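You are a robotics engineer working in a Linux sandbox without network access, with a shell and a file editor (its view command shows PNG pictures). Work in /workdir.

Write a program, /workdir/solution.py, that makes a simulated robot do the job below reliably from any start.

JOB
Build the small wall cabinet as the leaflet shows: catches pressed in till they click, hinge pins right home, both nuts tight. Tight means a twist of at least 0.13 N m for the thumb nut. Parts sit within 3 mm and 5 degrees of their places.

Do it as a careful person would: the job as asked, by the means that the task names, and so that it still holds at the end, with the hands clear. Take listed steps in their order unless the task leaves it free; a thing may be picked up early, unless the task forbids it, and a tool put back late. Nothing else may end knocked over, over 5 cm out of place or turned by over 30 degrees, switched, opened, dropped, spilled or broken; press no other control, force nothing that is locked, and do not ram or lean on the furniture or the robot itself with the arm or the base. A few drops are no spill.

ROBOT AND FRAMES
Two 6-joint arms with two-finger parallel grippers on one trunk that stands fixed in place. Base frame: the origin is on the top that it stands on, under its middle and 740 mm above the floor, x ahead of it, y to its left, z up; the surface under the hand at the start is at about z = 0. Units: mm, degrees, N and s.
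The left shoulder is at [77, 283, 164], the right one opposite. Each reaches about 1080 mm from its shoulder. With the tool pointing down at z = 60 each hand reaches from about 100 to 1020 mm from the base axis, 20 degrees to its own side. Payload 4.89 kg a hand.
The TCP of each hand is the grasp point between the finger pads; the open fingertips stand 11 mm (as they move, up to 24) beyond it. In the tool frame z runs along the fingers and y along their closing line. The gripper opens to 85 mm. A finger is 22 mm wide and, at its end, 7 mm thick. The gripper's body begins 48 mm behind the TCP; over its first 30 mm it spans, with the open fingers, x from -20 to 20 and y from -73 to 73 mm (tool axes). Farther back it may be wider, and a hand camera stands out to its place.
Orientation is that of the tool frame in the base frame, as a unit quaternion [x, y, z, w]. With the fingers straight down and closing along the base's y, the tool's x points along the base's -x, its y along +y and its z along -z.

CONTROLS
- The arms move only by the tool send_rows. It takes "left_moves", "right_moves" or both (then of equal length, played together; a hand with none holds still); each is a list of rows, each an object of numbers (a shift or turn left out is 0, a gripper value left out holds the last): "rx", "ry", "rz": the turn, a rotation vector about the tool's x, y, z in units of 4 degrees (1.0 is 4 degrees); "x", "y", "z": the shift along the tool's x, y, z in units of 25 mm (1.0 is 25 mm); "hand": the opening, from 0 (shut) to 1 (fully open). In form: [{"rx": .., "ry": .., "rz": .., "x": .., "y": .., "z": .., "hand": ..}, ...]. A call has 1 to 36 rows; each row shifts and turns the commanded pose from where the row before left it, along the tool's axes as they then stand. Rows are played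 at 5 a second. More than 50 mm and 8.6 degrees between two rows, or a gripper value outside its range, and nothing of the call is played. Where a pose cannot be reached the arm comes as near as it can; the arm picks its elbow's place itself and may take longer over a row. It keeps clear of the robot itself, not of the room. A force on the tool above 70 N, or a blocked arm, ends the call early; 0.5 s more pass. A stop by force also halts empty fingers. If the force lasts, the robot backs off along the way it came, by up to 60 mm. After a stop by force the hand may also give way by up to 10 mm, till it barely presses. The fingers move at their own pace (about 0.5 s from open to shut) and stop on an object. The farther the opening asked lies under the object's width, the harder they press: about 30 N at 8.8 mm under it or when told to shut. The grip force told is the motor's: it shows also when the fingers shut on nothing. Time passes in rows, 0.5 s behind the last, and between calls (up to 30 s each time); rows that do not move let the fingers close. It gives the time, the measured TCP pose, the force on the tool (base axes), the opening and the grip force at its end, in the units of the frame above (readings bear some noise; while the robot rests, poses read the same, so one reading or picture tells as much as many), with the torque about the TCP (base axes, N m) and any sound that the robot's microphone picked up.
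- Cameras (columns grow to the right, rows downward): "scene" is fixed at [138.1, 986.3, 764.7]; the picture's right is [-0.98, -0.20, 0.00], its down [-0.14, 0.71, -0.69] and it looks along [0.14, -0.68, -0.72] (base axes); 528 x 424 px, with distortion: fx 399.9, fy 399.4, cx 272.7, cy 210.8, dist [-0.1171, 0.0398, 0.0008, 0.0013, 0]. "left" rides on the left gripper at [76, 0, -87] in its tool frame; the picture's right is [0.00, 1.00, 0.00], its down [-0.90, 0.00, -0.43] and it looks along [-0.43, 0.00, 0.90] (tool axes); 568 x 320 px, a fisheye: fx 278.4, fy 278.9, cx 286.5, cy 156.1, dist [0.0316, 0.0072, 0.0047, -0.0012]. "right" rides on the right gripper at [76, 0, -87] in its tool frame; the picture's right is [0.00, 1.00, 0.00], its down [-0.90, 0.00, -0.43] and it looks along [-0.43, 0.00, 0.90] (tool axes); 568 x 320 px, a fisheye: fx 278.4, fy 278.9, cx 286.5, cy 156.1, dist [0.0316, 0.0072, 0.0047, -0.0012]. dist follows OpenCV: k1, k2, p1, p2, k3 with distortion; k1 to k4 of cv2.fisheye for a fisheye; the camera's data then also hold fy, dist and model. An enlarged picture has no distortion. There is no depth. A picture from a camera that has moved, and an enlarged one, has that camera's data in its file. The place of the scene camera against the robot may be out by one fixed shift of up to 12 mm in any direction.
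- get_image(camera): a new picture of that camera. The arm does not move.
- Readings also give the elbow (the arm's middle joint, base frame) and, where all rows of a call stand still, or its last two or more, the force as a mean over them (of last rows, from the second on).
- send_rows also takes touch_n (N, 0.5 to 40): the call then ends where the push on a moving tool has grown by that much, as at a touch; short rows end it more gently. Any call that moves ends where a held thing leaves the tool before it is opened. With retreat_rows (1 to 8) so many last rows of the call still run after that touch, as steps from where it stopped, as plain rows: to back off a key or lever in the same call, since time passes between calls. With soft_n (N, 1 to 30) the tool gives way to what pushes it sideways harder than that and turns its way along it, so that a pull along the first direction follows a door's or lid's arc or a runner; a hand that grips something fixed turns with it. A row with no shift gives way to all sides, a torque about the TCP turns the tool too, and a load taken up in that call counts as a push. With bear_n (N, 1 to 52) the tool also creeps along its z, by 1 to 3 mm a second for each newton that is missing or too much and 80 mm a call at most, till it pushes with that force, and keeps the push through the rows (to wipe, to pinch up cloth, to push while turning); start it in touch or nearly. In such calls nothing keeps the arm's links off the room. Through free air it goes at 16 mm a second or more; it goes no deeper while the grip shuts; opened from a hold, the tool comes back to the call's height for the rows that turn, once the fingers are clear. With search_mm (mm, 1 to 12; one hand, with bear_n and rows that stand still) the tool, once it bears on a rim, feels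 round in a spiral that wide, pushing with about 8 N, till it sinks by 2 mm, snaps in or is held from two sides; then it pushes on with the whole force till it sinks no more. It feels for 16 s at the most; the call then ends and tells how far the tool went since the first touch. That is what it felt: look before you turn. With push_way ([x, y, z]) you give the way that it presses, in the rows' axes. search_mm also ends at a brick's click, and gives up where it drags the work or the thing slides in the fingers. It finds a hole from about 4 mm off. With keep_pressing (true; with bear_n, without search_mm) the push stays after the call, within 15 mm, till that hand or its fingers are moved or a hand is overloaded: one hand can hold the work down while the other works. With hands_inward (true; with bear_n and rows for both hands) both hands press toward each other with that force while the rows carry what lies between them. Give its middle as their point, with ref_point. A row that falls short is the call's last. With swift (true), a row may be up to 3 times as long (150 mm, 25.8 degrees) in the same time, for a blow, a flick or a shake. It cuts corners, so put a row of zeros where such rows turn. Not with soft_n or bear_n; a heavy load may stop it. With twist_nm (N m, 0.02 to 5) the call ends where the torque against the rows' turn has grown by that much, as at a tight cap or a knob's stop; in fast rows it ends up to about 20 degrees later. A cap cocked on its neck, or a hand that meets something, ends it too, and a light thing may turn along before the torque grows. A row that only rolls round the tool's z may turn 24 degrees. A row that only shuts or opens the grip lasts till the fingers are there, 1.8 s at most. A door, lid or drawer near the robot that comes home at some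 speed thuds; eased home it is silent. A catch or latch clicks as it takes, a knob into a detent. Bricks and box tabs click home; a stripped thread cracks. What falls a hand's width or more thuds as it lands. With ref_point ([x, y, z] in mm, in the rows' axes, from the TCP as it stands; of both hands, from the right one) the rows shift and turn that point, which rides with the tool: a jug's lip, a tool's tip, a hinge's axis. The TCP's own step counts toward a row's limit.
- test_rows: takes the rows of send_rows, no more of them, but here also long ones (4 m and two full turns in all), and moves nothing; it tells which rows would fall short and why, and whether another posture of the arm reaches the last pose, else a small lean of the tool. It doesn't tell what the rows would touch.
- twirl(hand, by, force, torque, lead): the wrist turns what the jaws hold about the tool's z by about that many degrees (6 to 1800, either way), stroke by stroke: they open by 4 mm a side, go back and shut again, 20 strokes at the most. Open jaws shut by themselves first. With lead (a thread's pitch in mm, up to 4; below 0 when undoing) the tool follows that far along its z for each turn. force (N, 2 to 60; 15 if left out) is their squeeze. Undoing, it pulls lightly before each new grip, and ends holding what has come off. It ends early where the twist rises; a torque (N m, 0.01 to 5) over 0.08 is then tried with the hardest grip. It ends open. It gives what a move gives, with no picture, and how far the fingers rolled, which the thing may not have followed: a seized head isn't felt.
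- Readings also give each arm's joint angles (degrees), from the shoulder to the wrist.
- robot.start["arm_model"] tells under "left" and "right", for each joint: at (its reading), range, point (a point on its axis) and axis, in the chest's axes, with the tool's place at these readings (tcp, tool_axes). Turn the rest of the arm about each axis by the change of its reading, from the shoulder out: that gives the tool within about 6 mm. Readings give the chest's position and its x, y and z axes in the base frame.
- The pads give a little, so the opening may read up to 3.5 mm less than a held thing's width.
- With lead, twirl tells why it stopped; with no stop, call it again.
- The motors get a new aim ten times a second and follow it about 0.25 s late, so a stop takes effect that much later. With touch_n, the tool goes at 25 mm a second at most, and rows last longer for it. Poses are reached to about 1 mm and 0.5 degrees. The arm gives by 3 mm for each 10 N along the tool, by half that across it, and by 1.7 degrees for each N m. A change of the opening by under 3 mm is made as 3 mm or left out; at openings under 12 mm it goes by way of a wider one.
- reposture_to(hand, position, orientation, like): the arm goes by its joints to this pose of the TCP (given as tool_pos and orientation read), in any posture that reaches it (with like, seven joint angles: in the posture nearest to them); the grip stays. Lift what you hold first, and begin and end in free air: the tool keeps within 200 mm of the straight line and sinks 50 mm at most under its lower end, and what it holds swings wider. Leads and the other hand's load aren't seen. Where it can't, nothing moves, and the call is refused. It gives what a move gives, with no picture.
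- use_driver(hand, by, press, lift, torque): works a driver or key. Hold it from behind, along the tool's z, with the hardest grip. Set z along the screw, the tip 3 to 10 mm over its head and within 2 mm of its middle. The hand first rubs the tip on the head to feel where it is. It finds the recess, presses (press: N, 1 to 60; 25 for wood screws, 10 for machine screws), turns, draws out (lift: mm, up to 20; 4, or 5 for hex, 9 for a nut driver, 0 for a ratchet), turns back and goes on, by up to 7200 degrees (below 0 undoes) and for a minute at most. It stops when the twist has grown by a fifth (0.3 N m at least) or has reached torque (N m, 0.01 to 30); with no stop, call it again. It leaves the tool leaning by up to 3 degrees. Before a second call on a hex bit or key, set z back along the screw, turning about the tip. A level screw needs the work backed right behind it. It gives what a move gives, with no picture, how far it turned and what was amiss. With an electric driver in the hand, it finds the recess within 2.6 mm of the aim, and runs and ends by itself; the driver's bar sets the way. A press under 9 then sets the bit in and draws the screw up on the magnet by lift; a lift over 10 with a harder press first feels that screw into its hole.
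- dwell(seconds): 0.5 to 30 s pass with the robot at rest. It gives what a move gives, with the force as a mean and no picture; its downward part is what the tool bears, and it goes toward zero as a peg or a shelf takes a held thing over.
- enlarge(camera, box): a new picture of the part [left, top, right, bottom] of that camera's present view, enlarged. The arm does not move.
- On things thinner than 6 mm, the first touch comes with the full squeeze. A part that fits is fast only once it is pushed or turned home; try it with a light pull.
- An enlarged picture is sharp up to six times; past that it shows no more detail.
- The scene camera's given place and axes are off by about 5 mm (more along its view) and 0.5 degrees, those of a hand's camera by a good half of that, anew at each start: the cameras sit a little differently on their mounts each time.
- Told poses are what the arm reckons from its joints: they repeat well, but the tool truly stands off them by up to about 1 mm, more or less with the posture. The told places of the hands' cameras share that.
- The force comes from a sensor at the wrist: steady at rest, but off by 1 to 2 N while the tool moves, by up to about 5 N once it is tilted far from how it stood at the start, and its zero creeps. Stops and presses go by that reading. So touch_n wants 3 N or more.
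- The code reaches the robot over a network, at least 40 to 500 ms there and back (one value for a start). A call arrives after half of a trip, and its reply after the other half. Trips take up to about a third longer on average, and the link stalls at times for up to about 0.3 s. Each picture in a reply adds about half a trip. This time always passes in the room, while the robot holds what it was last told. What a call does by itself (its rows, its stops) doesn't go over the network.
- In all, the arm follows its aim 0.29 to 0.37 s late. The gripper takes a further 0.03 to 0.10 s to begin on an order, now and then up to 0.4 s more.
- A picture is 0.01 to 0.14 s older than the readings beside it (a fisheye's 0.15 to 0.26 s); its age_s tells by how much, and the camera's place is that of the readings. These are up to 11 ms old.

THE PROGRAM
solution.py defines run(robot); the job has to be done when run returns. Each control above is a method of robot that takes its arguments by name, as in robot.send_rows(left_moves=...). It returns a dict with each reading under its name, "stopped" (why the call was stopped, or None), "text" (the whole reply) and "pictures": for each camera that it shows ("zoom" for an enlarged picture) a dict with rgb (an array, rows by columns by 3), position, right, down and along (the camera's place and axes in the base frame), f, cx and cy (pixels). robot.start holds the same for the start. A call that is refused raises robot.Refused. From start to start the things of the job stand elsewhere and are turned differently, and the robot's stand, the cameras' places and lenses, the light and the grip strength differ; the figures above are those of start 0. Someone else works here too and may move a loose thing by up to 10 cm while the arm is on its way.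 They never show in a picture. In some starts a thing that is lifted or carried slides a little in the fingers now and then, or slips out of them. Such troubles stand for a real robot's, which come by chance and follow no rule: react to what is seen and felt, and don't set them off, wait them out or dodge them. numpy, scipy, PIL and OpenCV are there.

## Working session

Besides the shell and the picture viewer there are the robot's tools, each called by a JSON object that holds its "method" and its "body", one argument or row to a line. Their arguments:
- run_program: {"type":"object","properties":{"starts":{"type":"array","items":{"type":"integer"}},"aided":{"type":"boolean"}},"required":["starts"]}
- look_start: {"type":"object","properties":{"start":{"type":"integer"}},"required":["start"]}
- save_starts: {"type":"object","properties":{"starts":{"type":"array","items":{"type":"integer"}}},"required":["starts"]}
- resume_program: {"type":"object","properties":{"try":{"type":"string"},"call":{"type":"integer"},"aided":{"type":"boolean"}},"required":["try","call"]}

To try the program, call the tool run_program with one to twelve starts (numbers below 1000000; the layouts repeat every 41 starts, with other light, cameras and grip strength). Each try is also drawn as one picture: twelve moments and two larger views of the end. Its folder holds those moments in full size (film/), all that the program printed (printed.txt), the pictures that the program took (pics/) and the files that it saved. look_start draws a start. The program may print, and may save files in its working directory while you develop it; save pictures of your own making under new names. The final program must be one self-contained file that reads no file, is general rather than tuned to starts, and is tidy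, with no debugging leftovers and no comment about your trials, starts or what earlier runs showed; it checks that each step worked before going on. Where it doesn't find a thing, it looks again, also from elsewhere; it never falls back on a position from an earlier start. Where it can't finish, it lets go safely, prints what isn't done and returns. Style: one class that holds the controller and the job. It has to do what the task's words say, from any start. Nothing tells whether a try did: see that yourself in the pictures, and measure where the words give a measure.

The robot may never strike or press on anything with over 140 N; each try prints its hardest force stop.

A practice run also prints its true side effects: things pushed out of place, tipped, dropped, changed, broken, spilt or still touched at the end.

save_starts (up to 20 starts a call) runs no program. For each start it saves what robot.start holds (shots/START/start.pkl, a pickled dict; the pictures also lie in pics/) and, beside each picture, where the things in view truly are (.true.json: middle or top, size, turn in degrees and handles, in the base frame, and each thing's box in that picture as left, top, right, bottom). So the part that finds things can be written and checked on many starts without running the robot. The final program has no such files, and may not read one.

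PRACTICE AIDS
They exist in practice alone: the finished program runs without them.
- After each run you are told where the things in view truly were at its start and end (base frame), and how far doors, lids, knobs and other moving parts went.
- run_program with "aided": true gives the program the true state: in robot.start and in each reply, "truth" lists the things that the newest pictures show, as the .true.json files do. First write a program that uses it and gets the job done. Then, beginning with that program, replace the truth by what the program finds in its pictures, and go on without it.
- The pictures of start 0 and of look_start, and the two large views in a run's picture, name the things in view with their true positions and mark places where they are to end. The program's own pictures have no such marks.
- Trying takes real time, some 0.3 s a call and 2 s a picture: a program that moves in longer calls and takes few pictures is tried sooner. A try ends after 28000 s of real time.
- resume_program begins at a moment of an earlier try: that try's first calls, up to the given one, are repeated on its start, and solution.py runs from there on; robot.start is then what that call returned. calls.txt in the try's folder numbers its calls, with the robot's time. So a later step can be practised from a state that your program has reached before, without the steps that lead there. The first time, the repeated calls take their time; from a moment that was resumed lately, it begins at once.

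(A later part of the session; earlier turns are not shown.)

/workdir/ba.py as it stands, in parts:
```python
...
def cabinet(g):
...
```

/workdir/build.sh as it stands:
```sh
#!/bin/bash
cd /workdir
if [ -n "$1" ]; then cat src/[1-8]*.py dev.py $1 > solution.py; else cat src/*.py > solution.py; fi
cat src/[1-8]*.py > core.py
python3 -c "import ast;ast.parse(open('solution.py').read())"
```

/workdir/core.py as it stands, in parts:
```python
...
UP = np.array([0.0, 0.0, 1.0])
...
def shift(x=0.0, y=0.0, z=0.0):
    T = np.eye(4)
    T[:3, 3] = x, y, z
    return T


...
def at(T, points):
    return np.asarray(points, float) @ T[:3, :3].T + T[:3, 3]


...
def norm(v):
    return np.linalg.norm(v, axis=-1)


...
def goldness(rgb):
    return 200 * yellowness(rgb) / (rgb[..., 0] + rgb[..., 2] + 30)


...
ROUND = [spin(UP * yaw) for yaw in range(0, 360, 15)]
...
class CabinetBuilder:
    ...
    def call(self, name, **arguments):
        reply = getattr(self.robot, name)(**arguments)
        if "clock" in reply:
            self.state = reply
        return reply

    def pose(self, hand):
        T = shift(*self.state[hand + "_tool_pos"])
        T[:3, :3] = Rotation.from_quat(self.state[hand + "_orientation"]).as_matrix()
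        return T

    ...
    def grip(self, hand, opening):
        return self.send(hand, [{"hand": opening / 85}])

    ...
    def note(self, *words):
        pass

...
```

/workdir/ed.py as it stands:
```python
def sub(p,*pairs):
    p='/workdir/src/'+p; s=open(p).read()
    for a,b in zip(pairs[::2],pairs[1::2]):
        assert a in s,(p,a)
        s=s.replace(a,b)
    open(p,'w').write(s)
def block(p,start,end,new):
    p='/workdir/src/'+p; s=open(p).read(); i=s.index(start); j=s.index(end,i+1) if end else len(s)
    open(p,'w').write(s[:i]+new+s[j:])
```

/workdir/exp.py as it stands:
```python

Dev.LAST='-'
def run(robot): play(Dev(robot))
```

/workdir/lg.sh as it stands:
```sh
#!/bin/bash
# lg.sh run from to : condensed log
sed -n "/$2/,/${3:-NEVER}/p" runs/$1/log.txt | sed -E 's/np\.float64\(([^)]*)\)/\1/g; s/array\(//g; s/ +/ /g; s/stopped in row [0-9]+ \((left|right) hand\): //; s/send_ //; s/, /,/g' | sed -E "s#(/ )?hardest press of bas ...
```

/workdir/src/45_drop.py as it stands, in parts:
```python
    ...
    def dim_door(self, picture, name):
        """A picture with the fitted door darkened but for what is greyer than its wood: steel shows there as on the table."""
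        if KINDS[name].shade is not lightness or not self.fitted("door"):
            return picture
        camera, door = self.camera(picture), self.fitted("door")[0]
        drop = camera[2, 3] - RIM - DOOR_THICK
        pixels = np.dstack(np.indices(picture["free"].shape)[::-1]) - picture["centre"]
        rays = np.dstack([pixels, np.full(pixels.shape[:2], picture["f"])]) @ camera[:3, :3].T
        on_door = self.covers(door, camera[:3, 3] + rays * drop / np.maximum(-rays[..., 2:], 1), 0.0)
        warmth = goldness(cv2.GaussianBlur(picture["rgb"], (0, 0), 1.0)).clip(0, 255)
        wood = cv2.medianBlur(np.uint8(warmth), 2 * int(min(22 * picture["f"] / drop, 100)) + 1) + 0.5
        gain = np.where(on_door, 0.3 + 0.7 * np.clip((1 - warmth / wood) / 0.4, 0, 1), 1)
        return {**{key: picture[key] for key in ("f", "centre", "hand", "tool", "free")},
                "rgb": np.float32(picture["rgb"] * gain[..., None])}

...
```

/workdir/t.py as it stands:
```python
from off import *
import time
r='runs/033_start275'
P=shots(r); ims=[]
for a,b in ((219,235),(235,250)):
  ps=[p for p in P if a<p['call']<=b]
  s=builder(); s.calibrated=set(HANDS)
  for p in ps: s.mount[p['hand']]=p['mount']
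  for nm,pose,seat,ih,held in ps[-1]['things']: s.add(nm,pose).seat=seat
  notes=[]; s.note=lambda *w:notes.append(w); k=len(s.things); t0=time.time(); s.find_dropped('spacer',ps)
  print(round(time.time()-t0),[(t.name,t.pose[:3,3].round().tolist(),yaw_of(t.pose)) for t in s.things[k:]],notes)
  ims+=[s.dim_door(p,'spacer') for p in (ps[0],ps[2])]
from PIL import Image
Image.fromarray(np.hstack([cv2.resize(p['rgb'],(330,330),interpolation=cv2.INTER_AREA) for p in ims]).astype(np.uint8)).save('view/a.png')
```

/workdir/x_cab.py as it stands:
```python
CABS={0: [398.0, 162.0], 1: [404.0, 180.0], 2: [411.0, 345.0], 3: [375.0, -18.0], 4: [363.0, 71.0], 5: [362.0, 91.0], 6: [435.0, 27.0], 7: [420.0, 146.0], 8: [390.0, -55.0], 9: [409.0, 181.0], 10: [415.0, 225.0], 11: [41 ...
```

View /workdir/view/a.png

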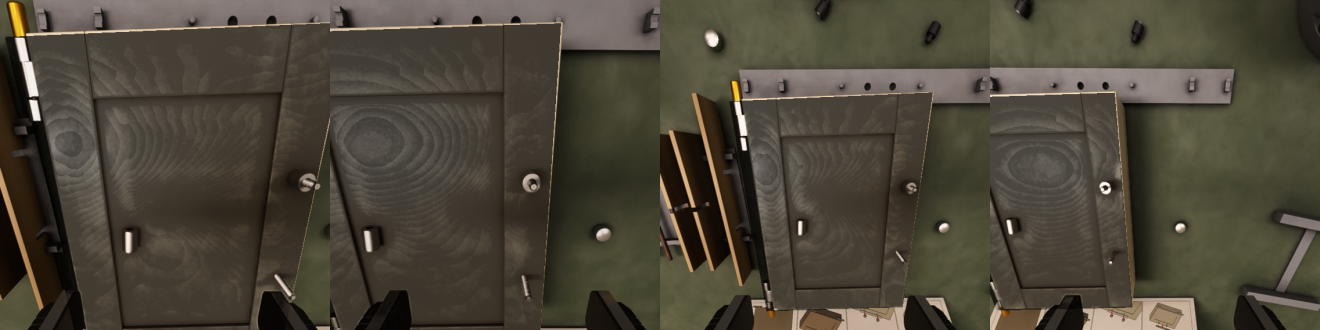

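```bash
cd /workdir && cat > e.py <<'E'
from ed import *
sub('45_drop.py','''warmth = goldness(cv2.GaussianBlur(picture["rgb"], (0, 0), 1.0)).clip(0, 255)''','''warmth = (3 * goldness(cv2.GaussianBlur(picture["rgb"], (0, 0), 1.0))).clip(0, 255)''',
'''np.clip((1 - warmth / wood) / 0.4, 0, 1)''','''np.clip((0.97 - warmth / wood) / 0.35, 0, 1)''')
E
PYTHONPATH=. python3 e.py; ./build.sh; python3 t.py | cut -c1-200; cat x_plan.py x_d2_body.py; head -c 600 x_cab.py; cat mkexp.py; cat kall.txt
```

```text
16 [('lying spacer', [347.0, -42.0, 98.0], np.float64(-3.2241451250337905))] [('dropped?', 'lying spacer 0.66 [346. -42.  99.] -3', 'lying spacer 0.39 [378. -84.  16.] 0', 'lying spacer 0.12 [ 354. -2
21 [('lying spacer', [346.0, -42.0, 98.0], np.float64(-0.7648735244145639))] [('dropped?', 'lying spacer 0.76 [346. -42.  99.] 0', 'lying spacer 0.76 [346. -42.  98.] -1', 'lying spacer 0.48 [323. -49
PLAN={0:('early',{'catch 1':[1],'shelf 1':[4],'divider':[3],'rail 2':[3]}),
3:('early',{'catch 2':[3],'shelf 2':[5],'rail 1':[6]}),
7:('early',{'catch 1':[12],'shelf 1':[2],'divider':[5],'rail 3':[2]}),
12:('early',{'catch 2':[0],'divider':[7],'rail 1':[1],'rail 3':[12]}),
17:('early',{'catch 1':[5],'shelf 2':[3],'divider':[2],'rail 2':[5]}),
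20:('early',{'catch 2':[2],'shelf 1':[7],'rail 1':[4]}),
5:('late',{'spacer 1':[2],'nut 1':[1]}),
14:('late',{'spacer 2':[0],'pull bar':[3],'nut 2':[3]}),
2:('late',{'door':[1],'hinge pin 2':[2],'nut 1':[4]}),
11:('late',{'hinge pin 1':[1],'spacer 1':[4],'nut 2':[0]}),
29:('late',{'spacer 2':[12],'pull bar':[1],'nut 1':[2]}),
15:('late',{'hinge pin 2':[4],'spacer 1':[1],'nut 1':[12]})}
EARLY=('catch 1','catch 2','shelf 1','shelf 2','divider','rail 1','rail 2','rail 3')
_init=Dev.__init__
def init(s,robot):
    _init(s,robot); s.armed=None; s.plan={}; s.layout=None
Dev.__init__=init
_prep=Dev.prepare
def prep(s):
    _prep(s)
    if s.layout is None:
        c=at(s.cabinet.pose,(0,-6.75,0))[:2]; s.layout=min(PLAN,key=lambda n:norm(c-CABS[n]))
        mode,s.plan=PLAN.get(s.layout,('all',{})); s.note('layout',s.layout,mode,s.plan)
        if mode=='early': s.LAST='rail 3'
        if mode=='late': s.SKIP=EARLY
Dev.prepare=prep
_take=Dev.take
def take(s,*a):
    _take(s,*a)
    if s.plan.get(s.tag):
        k=s.plan[s.tag].pop(0)
        if k is not None: s.armed=k
Dev.take=take
_send=Dev.send
def send(s,hand,rows,**o):
    t=s.held[hand]
    if s.armed is not None and t is not None and len(rows)>3 and not o:
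        k=min(s.armed,len(rows)-3); s.armed=None
        rows=[dict(r) for r in rows[:k+2]]+[{}]; rows[k]['hand']=min((t.width+5)/85,1); s.note('INJECT',t.name,k)
        s.call('send_rows',**{hand+'_moves':rows}); rows=[{'hand':0}]
    return _send(s,hand,rows,**o)
Dev.send=send
Dev.GO_ON=False
CABS={0: [398.0, 162.0], 1: [404.0, 180.0], 2: [411.0, 345.0], 3: [375.0, -18.0], 4: [363.0, 71.0], 5: [362.0, 91.0], 6: [435.0, 27.0], 7: [420.0, 146.0], 8: [390.0, -55.0], 9: [409.0, 181.0], 10: [415.0, 225.0], 11: [414.0, 231.0], 12: [408.0, 117.0], 13: [424.0, 134.0], 14: [357.0, 109.0], 15: [390.0, 160.0], 16: [431.0, -166.0], 17: [437.0, 191.0], 18: [422.0, 208.0], 19: [403.0, 115.0], 20: [413.0, 197.0], 21: [432.0, 145.0], 22: [397.0, 164.0], 23: [418.0, 68.0], 24: [448.0, -150.0], 25: [408.0, 98.0], 26: [390.0, 77.0], 27: [429.0, 194.0], 28: [417.0, 191.0], 29: [355.0, 0.0]}
"""mkexp.py LAST|- [state.pkl|-] [extra.py] : builds a dev solution.py that stops after step LAST, optionally resumed"""
import sys,pickle,base64,subprocess,zlib
a=sys.argv[1:]+['-']*3
t='\nDev.LAST=%r\n'%a[0]
if a[2]!='-': t+=open(a[2]).read()
if a[1]!='-':
    t+='BLOB=%r\ndef run(robot): play(Dev.resume(robot,BLOB))\n'%base64.b64encode(zlib.compress(open(a[1],'rb').read()))
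    print('resume at call',pickle.load(open(a[1],'rb'))['ncall'])
else: t+='def run(robot): play(Dev(robot))\n'
open('exp.py','w').write(t); subprocess.run(['./build.sh','exp.py'])
```

```bash
cd /workdir && cat > x_d3_body.py <<'E'
PLAN={0:('nut 2',(30,-10)),26:('nut 2',(-70,20)),3:('spacer 2',(60,0)),17:('spacer 2',(-20,-85)),16:('nut 1',(0,20))}
_carry=Dev.carry
def carry(s,hand,places,offset,**o):
    if not hasattr(s,'plan'):
        c=at(s.cabinet.pose,(0,-6.75,0))[:2]; n=min(CABS,key=lambda n:norm(c-CABS[n])); s.plan=PLAN.get(n); s.note('layout',n,s.plan)
    if s.plan and s.plan[0]==s.tag:
        T=s.cabinet.pose@shift(*s.plan[1],175); s.plan=None; t=s.held[hand]
        if _carry(s,hand,[T@S for S in ROUND],UP*5) is not None:
            s.note('INJECT',t.name); s.call('send_rows',**{hand+'_moves':[{'hand':(t.width+5)/85},{},{}]}); s.grip(hand,0)
    return _carry(s,hand,places,offset,**o)
Dev.carry=carry
E
cat x_cab.py x_d3_body.py > x_d3.py; sleep 200; cat kall.txt | cut -c1-150; cat o1.txt o2.txt | wc -l
```

```text
21
```

```bash
cd /workdir && while pgrep -f ksim.py >/dev/null; do sleep 5; done; sleep 1; cut -c1-130 kall.txt | sed -E 's/ (lc|sc|sh|di|ra|do|pi|sp|ba|nu)[LR]([0-9]*)//g'
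```

```text
0 OK 14s t0/47 r1706
1 OK 20s t0/47 r1782
2 OK 29s t0/47 r1692
3 FAIL 20s t0/41 r1570 !spacer 2:no hand can bring the spacer! !spacer
4 OK 84s t0/61 r2165
5 OK 164s t4/73 r2302 pull-16
6 OK 27s t0/47 r1813
7 OK 29s t0/49 r1945
8 OK 78s t0/61 r2192
9 OK 35s t4/55 r1942
10 OK 20s t0/49 r1851
11 OK 63s t0/58 r2309
12 OK 33s t0/46 r1651
13 OK 69s t12/66 r2034
14 OK 52s t0/65 r2233 pull-17
15 OK 57s t0/63 r2144
16 OK 15s t0/48 r1782
17 OK 37s t24/76 r1990 SHORT(the other arm)
18 OK 40s t4/59 r2048 SHORT(the other arm)
19 OK 21s t0/50 r1927
20 OK 42s t0/52 r1997
21 OK 20s t0/51 r1823
22 OK 57s t24/77 r1838
23 OK 28s t0/52 r1940
24 OK 29s t0/50 r1837
25 OK 23s t0/49 r1792
26 OK 42s t19/73 r1919
27 OK 36s t0/53 r2038
28 OK 71s t44/105 r2128 SHORT(the other arm)
29 OK 42s t0/57 r2176 pull-15
```

```bash
cd /workdir && python3 mkexp.py - - x_d3.py && python3 -c "import ast;ast.parse(open('solution.py').read())" && cp -r src src_bak_035
```

```text
(no output)
```

{"method": "run_program", "body": {
  "starts": [328,330,331,333,339,342,343,344,345,354,356,357],
  "aided": true
}}

```text
start 328: the program ran to its end; ended at 1511 s after 533 calls; force stops 0; side effects: none; picture: runs/035_start328/film.png
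truly, at the start (base frame, mm): small cabinet middle [397.0, 162.0, 46.0], turned -98.0 degrees; slotted shelf middle [392.0, -96.0, 42.0], turned 5.0 degrees; slotted shelf middle [395.0, -131.0, 42.0], turned 5.0 degrees; long divider middle [389.0, -62.0, 35.0], turned 5.0 degrees; guard rail middle [398.0, -167.0, 22.0], turned -85.0 degrees; guard rail middle [401.0, -201.0, 22.0], turned -85.0 degrees; guard rail middle [404.0, -236.0, 22.0], turned -85.0 degrees; small cabinet door middle [376.0, 544.0, 51.0], turned 172.0 degrees; hinge pin middle [221.0, 335.0, 24.0], turned 14.0 degrees; spacer middle [109.0, 164.0, 10.0], turned 66.0 degrees; hinge pin middle [216.0, 14.0, 24.0], turned 164.0 degrees; spacer middle [192.0, -186.0, 10.0], turned 131.0 degrees; pull bar middle [366.0, -318.0, 4.0], turned -7.0 degrees; magnet catch middle [141.0, 206.0, 7.0], turned 116.0 degrees; thumb nut middle [132.0, 263.0, 9.0], turned 129.0 degrees; magnet catch middle [218.0, 157.0, 12.0], turned -91.0 degrees
truly, at the end (base frame, mm): small cabinet middle [400.0, 161.0, 46.0], turned -98.0 degrees; slotted shelf middle [413.0, 206.0, 42.0], turned -8.0 degrees; slotted shelf middle [401.0, 114.0, 42.0], turned -8.0 degrees; long divider middle [407.0, 160.0, 35.0], turned 82.0 degrees; guard rail middle [421.0, 267.0, 74.0], turned -98.0 degrees; guard rail middle [396.0, 82.0, 74.0], turned -97.0 degrees; guard rail middle [409.0, 173.0, 74.0], turned -98.0 degrees; small cabinet door middle [400.0, 162.0, 106.0], turned -98.0 degrees; hinge pin middle [273.0, 42.0, 85.0], turned -53.0 degrees; spacer middle [489.0, 101.0, 107.0], turned 45.0 degrees; hinge pin middle [309.0, 310.0, 85.0], turned -153.0 degrees; spacer middle [502.0, 196.0, 107.0], turned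 -128.0 degrees; pull bar middle [496.0, 149.0, 121.0], turned 83.0 degrees; magnet catch middle [504.0, 223.0, 73.0], turned 173.0 degrees; thumb nut middle [490.0, 101.0, 133.0], turned 117.0 degrees; magnet catch middle [479.0, 37.0, 73.0], turned -113.0 degrees
nut 2: the nut slipped out of the fingers; The cabinet is built.

start 330: the program ran to its end; ended at 1491 s after 564 calls; force stops 0; side effects: none; picture: runs/035_start330/film.png
truly, at the start (base frame, mm): small cabinet middle [411.0, 345.0, 46.0], turned -90.0 degrees; slotted shelf middle [417.0, 78.0, 42.0], turned 9.0 degrees; slotted shelf middle [422.0, 43.0, 42.0], turned 9.0 degrees; long divider middle [412.0, 113.0, 35.0], turned 9.0 degrees; guard rail middle [428.0, 8.0, 22.0], turned -81.0 degrees; guard rail middle [433.0, -26.0, 22.0], turned -81.0 degrees; guard rail middle [438.0, -61.0, 22.0], turned -81.0 degrees; small cabinet door middle [307.0, 731.0, 51.0], turned -174.0 degrees; hinge pin middle [215.0, 533.0, 24.0], turned 15.0 degrees; spacer middle [362.0, 535.0, 10.0], turned 68.0 degrees; hinge pin middle [215.0, 211.0, 24.0], turned 165.0 degrees; spacer middle [324.0, 565.0, 10.0], turned -141.0 degrees; pull bar middle [187.0, 29.0, 4.0], turned 94.0 degrees; magnet catch middle [215.0, 390.0, 12.0], turned -90.0 degrees; thumb nut middle [156.0, 490.0, 9.0], turned 170.0 degrees; magnet catch middle [263.0, 408.0, 7.0], turned -102.0 degrees
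truly, at the end (base frame, mm): small cabinet middle [413.0, 346.0, 46.0], turned -90.0 degrees; slotted shelf middle [420.0, 299.0, 42.0], turned 0.0 degrees; slotted shelf middle [420.0, 391.0, 42.0], turned 0.0 degrees; long divider middle [420.0, 346.0, 35.0], turned 90.0 degrees; small cabinet door middle [413.0, 345.0, 106.0], turned -90.0 degrees; hinge pin middle [303.0, 480.0, 85.0], turned 1.0 degrees; spacer middle [510.0, 392.0, 107.0], turned -8.0 degrees; hinge pin middle [303.0, 211.0, 85.0], turned 56.0 degrees; spacer middle [510.0, 297.0, 107.0], turned -171.0 degrees; pull bar middle [510.0, 345.0, 121.0], turned -90.0 degrees; magnet catch middle [508.0, 233.0, 73.0], turned 135.0 degrees; thumb nut middle [510.0, 297.0, 133.0], turned -146.0 degrees; magnet catch middle [508.0, 421.0, 73.0], turned -164.0 degrees; thumb nut middle [510.0, 393.0, 133.0], turned -166.0 degrees; glass lid middle [248.0, -775.0, 7.0], turned -90.0 degrees; door rest middle [308.0, 725.0, 15.0], turned 6.0 degrees
The cabinet is built.

start 331: the program ran to its end; ended at 1438 s after 562 calls; force stops 0; side effects: none; picture: runs/035_start331/film.png
truly, at the start (base frame, mm): small cabinet middle [375.0, -18.0, 46.0], turned -93.0 degrees; slotted shelf middle [405.0, -274.0, 42.0], turned -6.0 degrees; slotted shelf middle [401.0, -309.0, 42.0], turned -6.0 degrees; long divider middle [408.0, -239.0, 35.0], turned -6.0 degrees; guard rail middle [397.0, -344.0, 22.0], turned -96.0 degrees; guard rail middle [393.0, -379.0, 22.0], turned -96.0 degrees; guard rail middle [389.0, -414.0, 22.0], turned -96.0 degrees; small cabinet door middle [401.0, 407.0, 51.0], turned 154.0 degrees; hinge pin middle [158.0, 194.0, 24.0], turned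 16.0 degrees; spacer middle [50.0, 278.0, 10.0], turned -153.0 degrees; hinge pin middle [162.0, -127.0, 24.0], turned 165.0 degrees; spacer middle [206.0, -130.0, 10.0], turned 110.0 degrees; pull bar middle [343.0, -464.0, 10.0], turned 13.0 degrees; magnet catch middle [219.0, 145.0, 7.0], turned -72.0 degrees; thumb nut middle [63.0, 122.0, 9.0], turned 103.0 degrees; magnet catch middle [160.0, 15.0, 12.0], turned -89.0 degrees
truly, at the end (base frame, mm): small cabinet middle [375.0, -18.0, 46.0], turned -93.0 degrees; slotted shelf middle [384.0, 27.0, 42.0], turned -3.0 degrees; slotted shelf middle [380.0, -64.0, 42.0], turned -3.0 degrees; long divider middle [382.0, -19.0, 35.0], turned -93.0 degrees; guard rail middle [387.0, 90.0, 74.0], turned -93.0 degrees; guard rail middle [382.0, -6.0, 74.0], turned -93.0 degrees; guard rail middle [378.0, -98.0, 74.0], turned -93.0 degrees; small cabinet door middle [375.0, -19.0, 106.0], turned -93.0 degrees; hinge pin middle [271.0, 122.0, 85.0], turned 42.0 degrees; spacer middle [469.0, -72.0, 107.0], turned 146.0 degrees; hinge pin middle [259.0, -148.0, 85.0], turned 169.0 degrees; spacer middle [474.0, 24.0, 107.0], turned 108.0 degrees; pull bar middle [471.0, -25.0, 121.0], turned 87.0 degrees; magnet catch middle [473.0, 52.0, 73.0], turned -166.0 degrees; thumb nut middle [470.0, -72.0, 133.0], turned 97.0 degrees; magnet catch middle [464.0, -136.0, 73.0], turned -92.0 degrees
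catch 2: the lying catch has to be taken in another way; spacer 2: the spacer slipped out of the fingers; The cabinet is built.

start 333: the program ran to its end; ended at 1938 s after 736 calls; force stops 0; side effects: none; picture: runs/035_start333/film.png
truly, at the start (base frame, mm): small cabinet middle [362.0, 91.0, 46.0], turned 4.0 degrees; slotted shelf middle [315.0, -105.0, 42.0], turned 0.0 degrees; slotted shelf middle [315.0, -140.0, 42.0], turned 0.0 degrees; long divider middle [315.0, -70.0, 35.0], turned 0.0 degrees; guard rail middle [315.0, -175.0, 22.0], turned -90.0 degrees; guard rail middle [315.0, -210.0, 22.0], turned -90.0 degrees; guard rail middle [315.0, -245.0, 22.0], turned -90.0 degrees; small cabinet door middle [415.0, 540.0, 51.0], turned 172.0 degrees; hinge pin middle [165.0, 333.0, 24.0], turned 15.0 degrees; hinge pin middle [165.0, 12.0, 24.0], turned 165.0 degrees; pull bar middle [273.0, -329.0, 4.0], turned -167.0 degrees; thumb nut middle [316.0, 320.0, 9.0], turned 3.0 degrees; magnet catch middle [118.0, 189.0, 7.0], turned 76.0 degrees; thumb nut middle [116.0, 43.0, 9.0], turned 36.0 degrees; leaflet middle [634.0, 160.0, 133.0], turned -90.0 degrees; red jam jar middle [382.0, -421.0, 40.0], turned -90.0 degrees
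truly, at the end (base frame, mm): small cabinet middle [345.0, 93.0, 46.0], turned 4.0 degrees; slotted shelf middle [299.0, 96.0, 42.0], turned -86.0 degrees; slotted shelf middle [390.0, 103.0, 42.0], turned -86.0 degrees; long divider middle [344.0, 99.0, 35.0], turned 4.0 degrees; guard rail middle [237.0, 92.0, 74.0], turned -176.0 degrees; guard rail middle [332.0, 99.0, 74.0], turned -176.0 degrees; guard rail middle [424.0, 105.0, 74.0], turned -176.0 degrees; small cabinet door middle [346.0, 93.0, 106.0], turned 4.0 degrees; hinge pin middle [488.0, -8.0, 85.0], turned -79.0 degrees; hinge pin middle [219.0, -27.0, 85.0], turned 94.0 degrees; spacer middle [387.0, 193.0, 107.0], turned -90.0 degrees; pull bar middle [340.0, 189.0, 121.0], turned 4.0 degrees; thumb nut middle [291.0, 186.0, 133.0], turned -12.0 degrees; magnet catch middle [451.0, 195.0, 73.0], turned 80.0 degrees; thumb nut middle [387.0, 193.0, 133.0], turned 177.0 degrees; red jam jar middle [290.0, -605.0, 40.0], turned -90.0 degrees
spacer 1: the spacer slipped out of the fingers; spacer 1: the grip missed the lying spacer; The cabinet is built.

start 339: the program ran to its end; ended at 1774 s after 664 calls; force stops 0; side effects: none; picture: runs/035_start339/film.png
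truly, at the start (base frame, mm): small cabinet middle [414.0, 231.0, 46.0], turned -91.0 degrees; slotted shelf middle [420.0, -18.0, 42.0], turned 5.0 degrees; slotted shelf middle [423.0, -53.0, 42.0], turned 5.0 degrees; long divider middle [416.0, 17.0, 35.0], turned 5.0 degrees; guard rail middle [426.0, -88.0, 22.0], turned -85.0 degrees; guard rail middle [429.0, -123.0, 22.0], turned -85.0 degrees; guard rail middle [432.0, -158.0, 22.0], turned -85.0 degrees; small cabinet door middle [416.0, 650.0, 51.0], turned 167.0 degrees; hinge pin middle [216.0, 434.0, 24.0], turned 17.0 degrees; hinge pin middle [223.0, 113.0, 24.0], turned 166.0 degrees; pull bar middle [472.0, -220.0, 9.0], turned 160.0 degrees; magnet catch middle [130.0, 280.0, 7.0], turned -145.0 degrees; thumb nut middle [191.0, 539.0, 9.0], turned 148.0 degrees; magnet catch middle [129.0, 227.0, 7.0], turned -35.0 degrees; thumb nut middle [66.0, 184.0, 9.0], turned -88.0 degrees; door rest middle [415.0, 644.0, 15.0], turned -13.0 degrees
truly, at the end (base frame, mm): small cabinet middle [415.0, 231.0, 46.0], turned -91.0 degrees; slotted shelf middle [423.0, 277.0, 42.0], turned -1.0 degrees; slotted shelf middle [421.0, 185.0, 42.0], turned -1.0 degrees; long divider middle [422.0, 231.0, 35.0], turned 89.0 degrees; guard rail middle [422.0, 244.0, 74.0], turned -91.0 degrees; small cabinet door middle [415.0, 232.0, 106.0], turned -91.0 degrees; hinge pin middle [302.0, 99.0, 85.0], turned -180.0 degrees; pull bar middle [512.0, 230.0, 121.0], turned 89.0 degrees; thumb nut middle [511.0, 182.0, 133.0], turned 153.0 degrees; thumb nut middle [513.0, 278.0, 133.0], turned -51.0 degrees; glass lid middle [248.0, -875.0, 7.0], turned -90.0 degrees; door rest middle [415.0, 644.0, 15.0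], turned -13.0 degrees; red jam jar middle [340.0, -505.0, 40.0], turned -90.0 degrees; leaflet middle [654.0, -690.0, 133.0], turned -90.0 degrees
catch 2: the lying catch was not where it had been seen*2; The cabinet is built.

start 342: the program ran to its end; ended at 1687 s after 646 calls; force stops 0; side effects: none; picture: runs/035_start342/film.png
truly, at the start (base frame, mm): small cabinet middle [357.0, 109.0, 46.0], turned 179.0 degrees; slotted shelf middle [238.0, -121.0, 42.0], turned -2.0 degrees; slotted shelf middle [237.0, -156.0, 42.0], turned -2.0 degrees; long divider middle [239.0, -86.0, 35.0], turned -2.0 degrees; guard rail middle [236.0, -191.0, 22.0], turned -92.0 degrees; guard rail middle [234.0, -226.0, 22.0], turned -92.0 degrees; guard rail middle [233.0, -261.0, 22.0], turned -92.0 degrees; small cabinet door middle [366.0, 533.0, 51.0], turned 177.0 degrees; hinge pin middle [165.0, 333.0, 24.0], turned 15.0 degrees; spacer middle [292.0, 343.0, 10.0], turned -178.0 degrees; hinge pin middle [165.0, 11.0, 24.0], turned 165.0 degrees; spacer middle [43.0, 97.0, 10.0], turned 132.0 degrees; pull bar middle [259.0, -328.0, 4.0], turned -178.0 degrees; magnet catch middle [165.0, 190.0, 12.0], turned -90.0 degrees; thumb nut middle [112.0, 148.0, 9.0], turned 71.0 degrees; magnet catch middle [68.0, 193.0, 7.0], turned 59.0 degrees
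truly, at the end (base frame, mm): small cabinet middle [337.0, 108.0, 46.0], turned 180.0 degrees; slotted shelf middle [384.0, 100.0, 42.0], turned 90.0 degrees; slotted shelf middle [292.0, 101.0, 42.0], turned -90.0 degrees; long divider middle [338.0, 101.0, 35.0], turned 0.0 degrees; guard rail middle [445.0, 100.0, 74.0], turned 180.0 degrees; guard rail middle [350.0, 101.0, 74.0], turned 179.0 degrees; guard rail middle [258.0, 102.0, 74.0], turned 179.0 degrees; small cabinet door middle [337.0, 108.0, 106.0], turned 180.0 degrees; hinge pin middle [473.0, 217.0, 85.0], turned 89.0 degrees; spacer middle [384.0, 11.0, 107.0], turned -134.0 degrees; hinge pin middle [203.0, 219.0, 85.0], turned 114.0 degrees; spacer middle [288.0, 11.0, 107.0], turned -112.0 degrees; pull bar middle [336.0, 11.0, 121.0], turned 179.0 degrees; magnet catch middle [224.0, 14.0, 73.0], turned 179.0 degrees; thumb nut middle [384.0, 10.0, 133.0], turned 38.0 degrees; thumb nut middle [288.0, 11.0, 133.0], turned -58.0 degrees
hinge pin 2: no hand can bring the pin; The cabinet is built.

start 343: the program ran to its end; ended at 1940 s after 714 calls; force stops 0; side effects: none; picture: runs/035_start343/film.png
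truly, at the start (base frame, mm): small cabinet middle [390.0, 160.0, 46.0], turned -90.0 degrees; slotted shelf middle [296.0, -116.0, 42.0], turned -4.0 degrees; slotted shelf middle [294.0, -151.0, 42.0], turned -4.0 degrees; long divider middle [298.0, -81.0, 35.0], turned -4.0 degrees; guard rail middle [291.0, -186.0, 22.0], turned -94.0 degrees; guard rail middle [289.0, -221.0, 22.0], turned -94.0 degrees; guard rail middle [287.0, -256.0, 22.0], turned -94.0 degrees; small cabinet door middle [408.0, 550.0, 51.0], turned -162.0 degrees; hinge pin middle [215.0, 333.0, 24.0], turned 15.0 degrees; spacer middle [286.0, -21.0, 10.0], turned 109.0 degrees; hinge pin middle [215.0, 11.0, 24.0], turned 165.0 degrees; spacer middle [408.0, 358.0, 10.0], turned 21.0 degrees; pull bar middle [220.0, -316.0, 8.0], turned -175.0 degrees; magnet catch middle [99.0, 119.0, 7.0], turned 178.0 degrees; thumb nut middle [139.0, 307.0, 9.0], turned 136.0 degrees; magnet catch middle [105.0, 163.0, 7.0], turned 158.0 degrees
truly, at the end (base frame, mm): small cabinet middle [392.0, 160.0, 46.0], turned -90.0 degrees; slotted shelf middle [399.0, 206.0, 42.0], turned 0.0 degrees; slotted shelf middle [399.0, 114.0, 42.0], turned 0.0 degrees; long divider middle [399.0, 160.0, 35.0], turned 90.0 degrees; guard rail middle [399.0, 268.0, 74.0], turned -90.0 degrees; guard rail middle [399.0, 173.0, 74.0], turned -90.0 degrees; guard rail middle [398.0, 81.0, 74.0], turned -90.0 degrees; small cabinet door middle [392.0, 160.0, 106.0], turned -90.0 degrees; hinge pin middle [282.0, 26.0, 85.0], turned -3.0 degrees; spacer middle [488.0, 111.0, 107.0], turned -158.0 degrees; hinge pin middle [282.0, 295.0, 85.0], turned -5.0 degrees; spacer middle [489.0, 207.0, 107.0], turned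 -55.0 degrees; pull bar middle [489.0, 160.0, 121.0], turned 90.0 degrees; magnet catch middle [486.0, 47.0, 73.0], turned 158.0 degrees; thumb nut middle [489.0, 112.0, 133.0], turned 72.0 degrees; magnet catch middle [487.0, 235.0, 73.0], turned -150.0 degrees
catch 1: the lying catch slipped out of the fingers; catch 2: the lying catch has to be taken in another way; pull bar: the hand met something; nut 2: the hand met something; The cabinet is built.

start 344: the program ran to its end; ended at 1727 s after 656 calls; force stops 0; side effects: none; picture: runs/035_start344/film.png
truly, at the start (base frame, mm): small cabinet middle [431.0, -166.0, 46.0], turned -86.0 degrees; slotted shelf middle [336.0, -409.0, 42.0], turned -2.0 degrees; slotted shelf middle [335.0, -444.0, 42.0], turned -2.0 degrees; long divider middle [337.0, -374.0, 35.0], turned -2.0 degrees; guard rail middle [334.0, -479.0, 22.0], turned -92.0 degrees; guard rail middle [333.0, -514.0, 22.0], turned -92.0 degrees; guard rail middle [332.0, -549.0, 22.0], turned -92.0 degrees; small cabinet door middle [418.0, 239.0, 51.0], turned -177.0 degrees; hinge pin middle [222.0, 45.0, 24.0], turned 22.0 degrees; spacer middle [115.0, 121.0, 10.0], turned -136.0 degrees; hinge pin middle [260.0, -274.0, 24.0], turned 172.0 degrees; spacer middle [111.0, -169.0, 10.0], turned -111.0 degrees; pull bar middle [302.0, -632.0, 4.0], turned 157.0 degrees; magnet catch middle [239.0, -97.0, 12.0], turned -83.0 degrees; thumb nut middle [92.0, -30.0, 9.0], turned -47.0 degrees; magnet catch middle [121.0, -124.0, 7.0], turned -139.0 degrees
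truly, at the end (base frame, mm): small cabinet middle [433.0, -167.0, 46.0], turned -86.0 degrees; slotted shelf middle [436.0, -121.0, 42.0], turned 4.0 degrees; slotted shelf middle [443.0, -212.0, 42.0], turned 4.0 degrees; long divider middle [440.0, -167.0, 35.0], turned 94.0 degrees; guard rail middle [438.0, -154.0, 74.0], turned -86.0 degrees; guard rail middle [431.0, -59.0, 74.0], turned -86.0 degrees; small cabinet door middle [433.0, -166.0, 106.0], turned -86.0 degrees; hinge pin middle [313.0, -41.0, 85.0], turned 14.0 degrees; spacer middle [526.0, -111.0, 107.0], turned -150.0 degrees; hinge pin middle [333.0, -310.0, 85.0], turned 16.0 degrees; spacer middle [533.0, -207.0, 107.0], turned -93.0 degrees; pull bar middle [529.0, -158.0, 121.0], turned -86.0 degrees; magnet catch middle [536.0, -273.0, 73.0], turned -78.0 degrees; thumb nut middle [526.0, -111.0, 133.0], turned 82.0 degrees; magnet catch middle [522.0, -86.0, 73.0], turned -175.0 degrees; thumb nut middle [533.0, -207.0, 133.0], turned -60.0 degrees
nut 1: the nut slipped out of the fingers*2; nut 2: the hand met something; The cabinet is built.

start 345: the program ran to its end; ended at 1599 s after 637 calls; force stops 0; side effects: none; picture: runs/035_start345/film.png
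truly, at the start (base frame, mm): small cabinet middle [437.0, 191.0, 46.0], turned -91.0 degrees; slotted shelf middle [407.0, -57.0, 42.0], turned -6.0 degrees; slotted shelf middle [404.0, -92.0, 42.0], turned -6.0 degrees; long divider middle [411.0, -23.0, 35.0], turned -6.0 degrees; guard rail middle [400.0, -127.0, 22.0], turned -96.0 degrees; guard rail middle [396.0, -162.0, 22.0], turned -96.0 degrees; guard rail middle [392.0, -197.0, 22.0], turned -96.0 degrees; small cabinet door middle [388.0, 534.0, 51.0], turned 173.0 degrees; hinge pin middle [215.0, 333.0, 24.0], turned 15.0 degrees; spacer middle [137.0, 143.0, 10.0], turned -150.0 degrees; hinge pin middle [215.0, 11.0, 24.0], turned 165.0 degrees; spacer middle [219.0, -134.0, 10.0], turned 80.0 degrees; pull bar middle [438.0, -267.0, 4.0], turned -4.0 degrees; magnet catch middle [148.0, 374.0, 7.0], turned -147.0 degrees; thumb nut middle [133.0, 192.0, 9.0], turned -165.0 degrees; magnet catch middle [215.0, 154.0, 12.0], turned -90.0 degrees
truly, at the end (base frame, mm): small cabinet middle [438.0, 188.0, 46.0], turned -91.0 degrees; slotted shelf middle [444.0, 143.0, 42.0], turned -1.0 degrees; slotted shelf middle [446.0, 235.0, 42.0], turned -1.0 degrees; long divider middle [445.0, 189.0, 35.0], turned 89.0 degrees; guard rail middle [443.0, 109.0, 74.0], turned -91.0 degrees; guard rail middle [445.0, 201.0, 74.0], turned -91.0 degrees; guard rail middle [446.0, 297.0, 74.0], turned -91.0 degrees; small cabinet door middle [438.0, 187.0, 106.0], turned -91.0 degrees; hinge pin middle [325.0, 55.0, 85.0], turned -179.0 degrees; spacer middle [534.0, 138.0, 107.0], turned -108.0 degrees; hinge pin middle [331.0, 325.0, 85.0], turned -179.0 degrees; spacer middle [536.0, 233.0, 107.0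], turned -174.0 degrees; pull bar middle [535.0, 186.0, 121.0], turned -92.0 degrees; magnet catch middle [534.0, 262.0, 73.0], turned 107.0 degrees; thumb nut middle [534.0, 137.0, 133.0], turned -139.0 degrees; magnet catch middle [531.0, 74.0, 73.0], turned -106.0 degrees
catch 2: the lying catch was not where it had been seen*2; spacer 2: the spacer slipped out of the fingers; The cabinet is built.

start 354: the program ran to its end; ended at 3233 s after 1455 calls; force stops 0; side effects: none; picture: runs/035_start354/film.png
truly, at the start (base frame, mm): small cabinet middle [390.0, 77.0, 46.0], turned -98.0 degrees; slotted shelf middle [415.0, -168.0, 42.0], turned -5.0 degrees; slotted shelf middle [412.0, -203.0, 42.0], turned -5.0 degrees; long divider middle [418.0, -133.0, 35.0], turned -5.0 degrees; guard rail middle [408.0, -238.0, 22.0], turned -95.0 degrees; guard rail middle [405.0, -273.0, 22.0], turned -95.0 degrees; guard rail middle [402.0, -308.0, 22.0], turned -95.0 degrees; small cabinet door middle [403.0, 449.0, 51.0], turned -161.0 degrees; hinge pin middle [215.0, 233.0, 24.0], turned 15.0 degrees; spacer middle [156.0, 324.0, 10.0], turned 73.0 degrees; hinge pin middle [215.0, -89.0, 24.0], turned 165.0 degrees; spacer middle [198.0, -153.0, 10.0], turned -23.0 degrees; pull bar middle [399.0, -342.0, 22.0], turned -5.0 degrees; magnet catch middle [124.0, 39.0, 7.0], turned -34.0 degrees; thumb nut middle [111.0, 90.0, 9.0], turned -59.0 degrees; magnet catch middle [215.0, 54.0, 12.0], turned -90.0 degrees
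truly, at the end (base frame, mm): small cabinet middle [392.0, 76.0, 46.0], turned -98.0 degrees; slotted shelf middle [405.0, 120.0, 42.0], turned -8.0 degrees; slotted shelf middle [392.0, 29.0, 42.0], turned -8.0 degrees; long divider middle [399.0, 75.0, 35.0], turned -98.0 degrees; guard rail middle [400.0, 87.0, 74.0], turned -98.0 degrees; guard rail middle [413.0, 182.0, 74.0], turned -98.0 degrees; guard rail middle [388.0, -4.0, 74.0], turned -98.0 degrees; small cabinet door middle [392.0, 77.0, 106.0], turned -98.0 degrees; hinge pin middle [302.0, 225.0, 85.0], turned 165.0 degrees; spacer middle [481.0, 15.0, 107.0], turned -55.0 degrees; hinge pin middle [264.0, -42.0, 85.0], turned -2.0 degrees; spacer middle [495.0, 111.0, 107.0], turned 73.0 degrees; pull bar middle [488.0, 63.0, 121.0], turned 82.0 degrees; magnet catch middle [496.0, 137.0, 73.0], turned -161.0 degrees; thumb nut middle [61.0, 13.0, 9.0], turned -60.0 degrees; magnet catch middle [470.0, -49.0, 73.0], turned -98.0 degrees
divider: the divider did not go in; nut 1: the nut was not where it had been seen*4; nut 1: the lying nut was not where it had been seen*2; nut 2: the nut was not where it had been seen*2; nut 2: the lying nut was not where it had been seen*2; nut 2: no nut was found*5; nut 2: the grip missed the lying nut; Not done: nut 2

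start 356: the program ran to its end; ended at 1654 s after 1576 calls; force stops 0; side effects: none; picture: runs/035_start356/film.png
truly, at the start (base frame, mm): small cabinet middle [417.0, 191.0, 46.0], turned -94.0 degrees; slotted shelf middle [419.0, -143.0, 42.0], turned 5.0 degrees; slotted shelf middle [422.0, -178.0, 42.0], turned 5.0 degrees; long divider middle [416.0, -108.0, 35.0], turned 5.0 degrees; guard rail middle [424.0, -214.0, 22.0], turned -85.0 degrees; guard rail middle [427.0, -248.0, 22.0], turned -85.0 degrees; guard rail middle [430.0, -283.0, 22.0], turned -85.0 degrees; small cabinet door middle [396.0, 560.0, 51.0], turned 157.0 degrees; hinge pin middle [238.0, 320.0, 24.0], turned 18.0 degrees; spacer middle [167.0, 252.0, 10.0], turned 107.0 degrees; hinge pin middle [252.0, -1.0, 24.0], turned 167.0 degrees; spacer middle [255.0, -68.0, 10.0], turned 37.0 degrees; pull bar middle [433.0, -318.0, 22.0], turned 5.0 degrees; magnet catch middle [172.0, 189.0, 7.0], turned -86.0 degrees; magnet catch middle [128.0, 198.0, 7.0], turned 15.0 degrees; thumb nut middle [108.0, 145.0, 9.0], turned -101.0 degrees
truly, at the end (base frame, mm): small cabinet middle [418.0, 192.0, 46.0], turned -94.0 degrees; slotted shelf middle [427.0, 238.0, 42.0], turned -4.0 degrees; slotted shelf middle [421.0, 145.0, 42.0], turned -4.0 degrees; long divider middle [424.0, 191.0, 35.0], turned 86.0 degrees; guard rail middle [432.0, 299.0, 74.0], turned -94.0 degrees; guard rail middle [419.0, 113.0, 74.0], turned -94.0 degrees; guard rail middle [425.0, 204.0, 74.0], turned -94.0 degrees; small cabinet door middle [418.0, 191.0, 106.0], turned -94.0 degrees; hinge pin middle [299.0, 64.0, 85.0], turned -11.0 degrees; hinge pin middle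 [316.0, 333.0, 85.0], turned -10.0 degrees; spacer middle [517.0, 233.0, 107.0], turned 139.0 degrees; pull bar middle [513.0, 184.0, 121.0], turned 86.0 degrees; thumb nut middle [162.0, 385.0, 9.0], turned 117.0 degrees; thumb nut middle [517.0, 233.0, 133.0], turned -164.0 degrees; glass lid middle [248.0, -975.0, 7.0], turned -90.0 degrees; red jam jar middle [340.0, -605.0, 40.0], turned -90.0 degrees
catch 2: the standing catch slipped out of the fingers; nut 1: the nut was not where it had been seen; nut 2: no way to put the nut down*10; Not done: nut 2

start 357: the program ran to its end; ended at 704 s after 284 calls; force stops 0; side effects: none; picture: runs/035_start357/film.png
truly, at the start (base frame, mm): small cabinet middle [355.0, 0.0, 46.0], turned 1.0 degrees; slotted shelf middle [326.0, -200.0, 42.0], turned 3.0 degrees; slotted shelf middle [328.0, -235.0, 42.0], turned 3.0 degrees; long divider middle [324.0, -165.0, 35.0], turned 3.0 degrees; guard rail middle [330.0, -270.0, 22.0], turned -87.0 degrees; guard rail middle [331.0, -305.0, 22.0], turned -87.0 degrees; guard rail middle [333.0, -340.0, 22.0], turned -87.0 degrees; small cabinet door middle [446.0, 449.0, 51.0], turned 169.0 degrees; hinge pin middle [165.0, -88.0, 24.0], turned 165.0 degrees; spacer middle [195.0, -213.0, 10.0], turned 100.0 degrees; pull bar middle [335.0, -375.0, 22.0], turned 3.0 degrees; thumb nut middle [374.0, 209.0, 9.0], turned 70.0 degrees; thumb nut middle [113.0, -157.0, 9.0], turned -62.0 degrees; leaflet middle [631.0, 38.0, 133.0], turned -89.0 degrees; red jam jar middle [382.0, -613.0, 40.0], turned -90.0 degrees; red jam jar middle [382.0, -521.0, 40.0], turned -90.0 degrees
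truly, at the end (base frame, mm): small cabinet middle [342.0, 1.0, 46.0], turned 2.0 degrees; slotted shelf middle [326.0, -200.0, 42.0], turned 3.0 degrees; slotted shelf middle [328.0, -235.0, 42.0], turned 3.0 degrees; long divider middle [324.0, -165.0, 35.0], turned 3.0 degrees; guard rail middle [330.0, -270.0, 22.0], turned -87.0 degrees; guard rail middle [331.0, -305.0, 22.0], turned -87.0 degrees; guard rail middle [333.0, -340.0, 22.0], turned -87.0 degrees; small cabinet door middle [446.0, 449.0, 51.0], turned 169.0 degrees; hinge pin middle [165.0, 233.0, 24.0], turned 15.0 degrees; hinge pin middle [165.0, -88.0, 24.0], turned 165.0 degrees; spacer middle [195.0, -213.0, 10.0], turned 100.0 degrees; pull bar middle [335.0, -375.0, 22.0], turned 3.0 degrees; thumb nut middle [374.0, 209.0, 9.0], turned 70.0 degrees; magnet catch middle [81.0, -9.0, 7.0], turned 136.0 degrees; thumb nut middle [113.0, -157.0, 9.0], turned -62.0 degrees; red jam jar middle [290.0, -705.0, 40.0], turned -90.0 degrees
catch 2: the lying catch was not where it had been seen*4; catch 2: no hand can bring the standing catch*2; catch 2: no hand can bring the lying catch*2; catch 2: the upturned catch was not where it had been seen*2; Not done: catch 2, shelf 1, shelf 2, divider, rail 1, rail 2, rail 3,
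```

```bash
cd /workdir; grep -h " stock " runs/035_start357/log.txt | sed -E 's/np\.float64\(([^)]*)\)/\1/g; s/.*\(.strip/(strip/' | cut -c1-400; W=200 ./lg.sh 035_start357 "== catch 1" "== clearing the left" | grep -v " test " | cut -c1-190 | head -80
```

```text
(strip', 165.0, 72.0, 90), ('spacer', 200.0, -215.0, 0), ('spacer', 49.0, 97.0, 0), ('nut', 373.0, 207.0, 0), ('nut', 115.0, -154.0, 0), ('lying catch', 106.0, 134.0, 160), ('lying catch', 84.0, -8.0, -40)]
== catch 1 at call 65,152 s,cpu 94
#70 pick lying catch right 768 lean 50 at [18. 0. 18.]
#71 lying catch examine [(1.7,0.7,[105.8,135.7,6.9]),153.0,0.0)]
#76 grip 13.9 [0.8 0. 1.3] [0.26 0.16 0.32]
#78 layout 29 None
 #85 207s r touch_n=3.5 [436.8,200.1,28.8] F [0.2,-0.6,1.9] T [0.12,0.14,0.12] w 13.9 | touch; 
#85 down 1.19
#89 pick standing catch right 870 lean 0 at [-3. 0. 24.]
#90 standing catch examine [(0.4,1.0,[455.2,199.8,10.6]),-0.2,0.0)]
#95 grip 13.9 [ 0.7 -0.1 -0.1] [ 0.39 -0.19 0.33]
#100 cabinet 0.73 0.93 [342.66 7.9 -0.14] 1.86
#101 held standing catch 0.55 [ 0. -0. 1.6] [0. 0.]
 #105 243s r touch_n=6 [452.5,95.9,103.5] F [0.4,-0.3,0.3] T [0.04,0.06,-0.02] w 13.9 | touch; 
 #106 245s r bear_n=12 search_mm=3.5 [452.5,95.7,96.7] F [0.7,0.5,1.0] T [-0.02,-0.02,-0.01] w 13.9 | the right tool went since the first touch: [0.0,-0.1,-0.7] / heard: snap / it sank and b
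#106 short 7.29 [ 0.43 0.36 -0.49]
== catch 2 at call 109,249 s,cpu 98
#113 pick lying catch left 839 lean 12 at [ 2. 0. 20.]
#114 lying catch examine []
#117 lying catch examine [(127.2,0.61,[ 124.5,-128. ,7. ]),-62.3,0.0)]
#117 SETBACK catch 2 the lying catch was not where it had been seen
#119 pick lying catch left 838 lean 12 at [ 2. 0. 20.]
#120 lying catch examine []
#120 SETBACK catch 2 the lying catch was not where it had been seen
#135 dropped? standing catch 0.81 [ 255. -157. 12.] 0 standing catch 0.81 [ 255. -157. 12.] 0 standing catch 0.81 [ 255. -157. 12.] 0 lying catch 0.72 [81. -9. 7.] -44 lying catch 0.72 [81. 
#135 SETBACK catch 2 no hand can bring the standing catch
#150 dropped? lying catch 0.72 [81. -9. 6.] -44 lying catch 0.72 [81. -9. 6.] -43 standing catch 0.67 [ 255. -157. 12.] 0 standing catch 0.67 [ 255. -157. 12.] 0 standing catch 0.66 [ 255. -
#152 pick lying catch left 832 lean 12 at [ 2. 0. 20.]
#153 lying catch examine freely 0.21 [ 80.8 -10.1 7. ] -43 0.2
#153 SETBACK catch 2 the lying catch was not where it had been seen
#168 dropped? standing catch 0.66 [ 255. -157. 12.] 0 standing catch 0.66 [ 255. -157. 12.] 0 upturned catch 0.64 [ 190. -207. 14.] 0 lying catch 0.63 [259. -87. 11.] 174 lying catch 0.56 [8
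#168 SETBACK catch 2 no hand can bring the standing catch
#183 dropped? lying catch 0.64 [259. -87. 11.] 173 lying catch 0.57 [81. -9. 6.] -44 lying catch 0.57 [81. -9. 6.] -44 standing catch 0.51 [ 255. -157. 13.] 0 standing catch 0.51 [ 255. -157
#183 SETBACK catch 2 no hand can bring the lying catch
#198 dropped? lying catch 0.57 [81. -9. 6.] -44 lying catch 0.57 [81. -9. 6.] -44 standing catch 0.52 [ 255. -157. 13.] 0 standing catch 0.52 [ 255. -157. 13.] 0 standing catch 0.51 [ 255. -
#200 pick lying catch left 832 lean 12 at [ 2. 0. 20.]
#201 lying catch examine freely 0.2 [ 81. -10. 7.] -43 0.6
#201 SETBACK catch 2 the lying catch was not where it had been seen
#216 dropped? upturned catch 0.54 [ 82. -11. 13.] 0 lying catch 0.52 [ 325. -162. 2.] 0 upturned catch 0.51 [ 85. -14. 13.] 0 standing catch 0.51 [ 255. -157. 13.] 0 standing catch 0.50 [ 25
#237 dropped? upturned catch 0.67 [ 83. -11. 11.] 0 lying catch 0.64 [ 381. -156. 15.] 22 lying catch 0.63 [ 162. -112. 13.] 80 lying catch 0.60 [ 280. -363. 26.] -179 lying catch 0.56 [159.
#246 pick upturned catch right 831 lean 12 at [ 2. 0. 16.]
#247 upturned catch examine freely 0.27 [ 82.8 -12.1 10.5] 0 0.4
#247 SETBACK catch 2 the upturned catch was not where it had been seen
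#262 dropped? upturned catch 0.55 [ 210. -182. 72.] 0 upturned catch 0.55 [ 210. -182. 72.] 0 lying catch 0.52 [ 198. -180. 73.] -178 lying catch 0.45 [82. -9. 5.] -43 lying catch 0.43 [81. 
#264 pick upturned catch right 786 lean 50 at [15. 0. 14.]
#265 upturned catch examine freely 0.13 [ 209.4 -180.1 74.3] 0 1.8
#265 SETBACK catch 2 the upturned catch was not where it had been seen
#280 dropped? lying catch 0.64 [ 245. -155. 13.] 16 lying catch 0.54 [ 198. -179. 77.] -178 upturned catch 0.53 [ 239. -196. 5.] 0 lying catch 0.49 [46. 16. 8.] 0 upturned catch 0.48 [ 157. 
#280 SETBACK catch 2 no hand can bring the lying catch
== clearing the left hand at call 281,696 s,cpu 397
```

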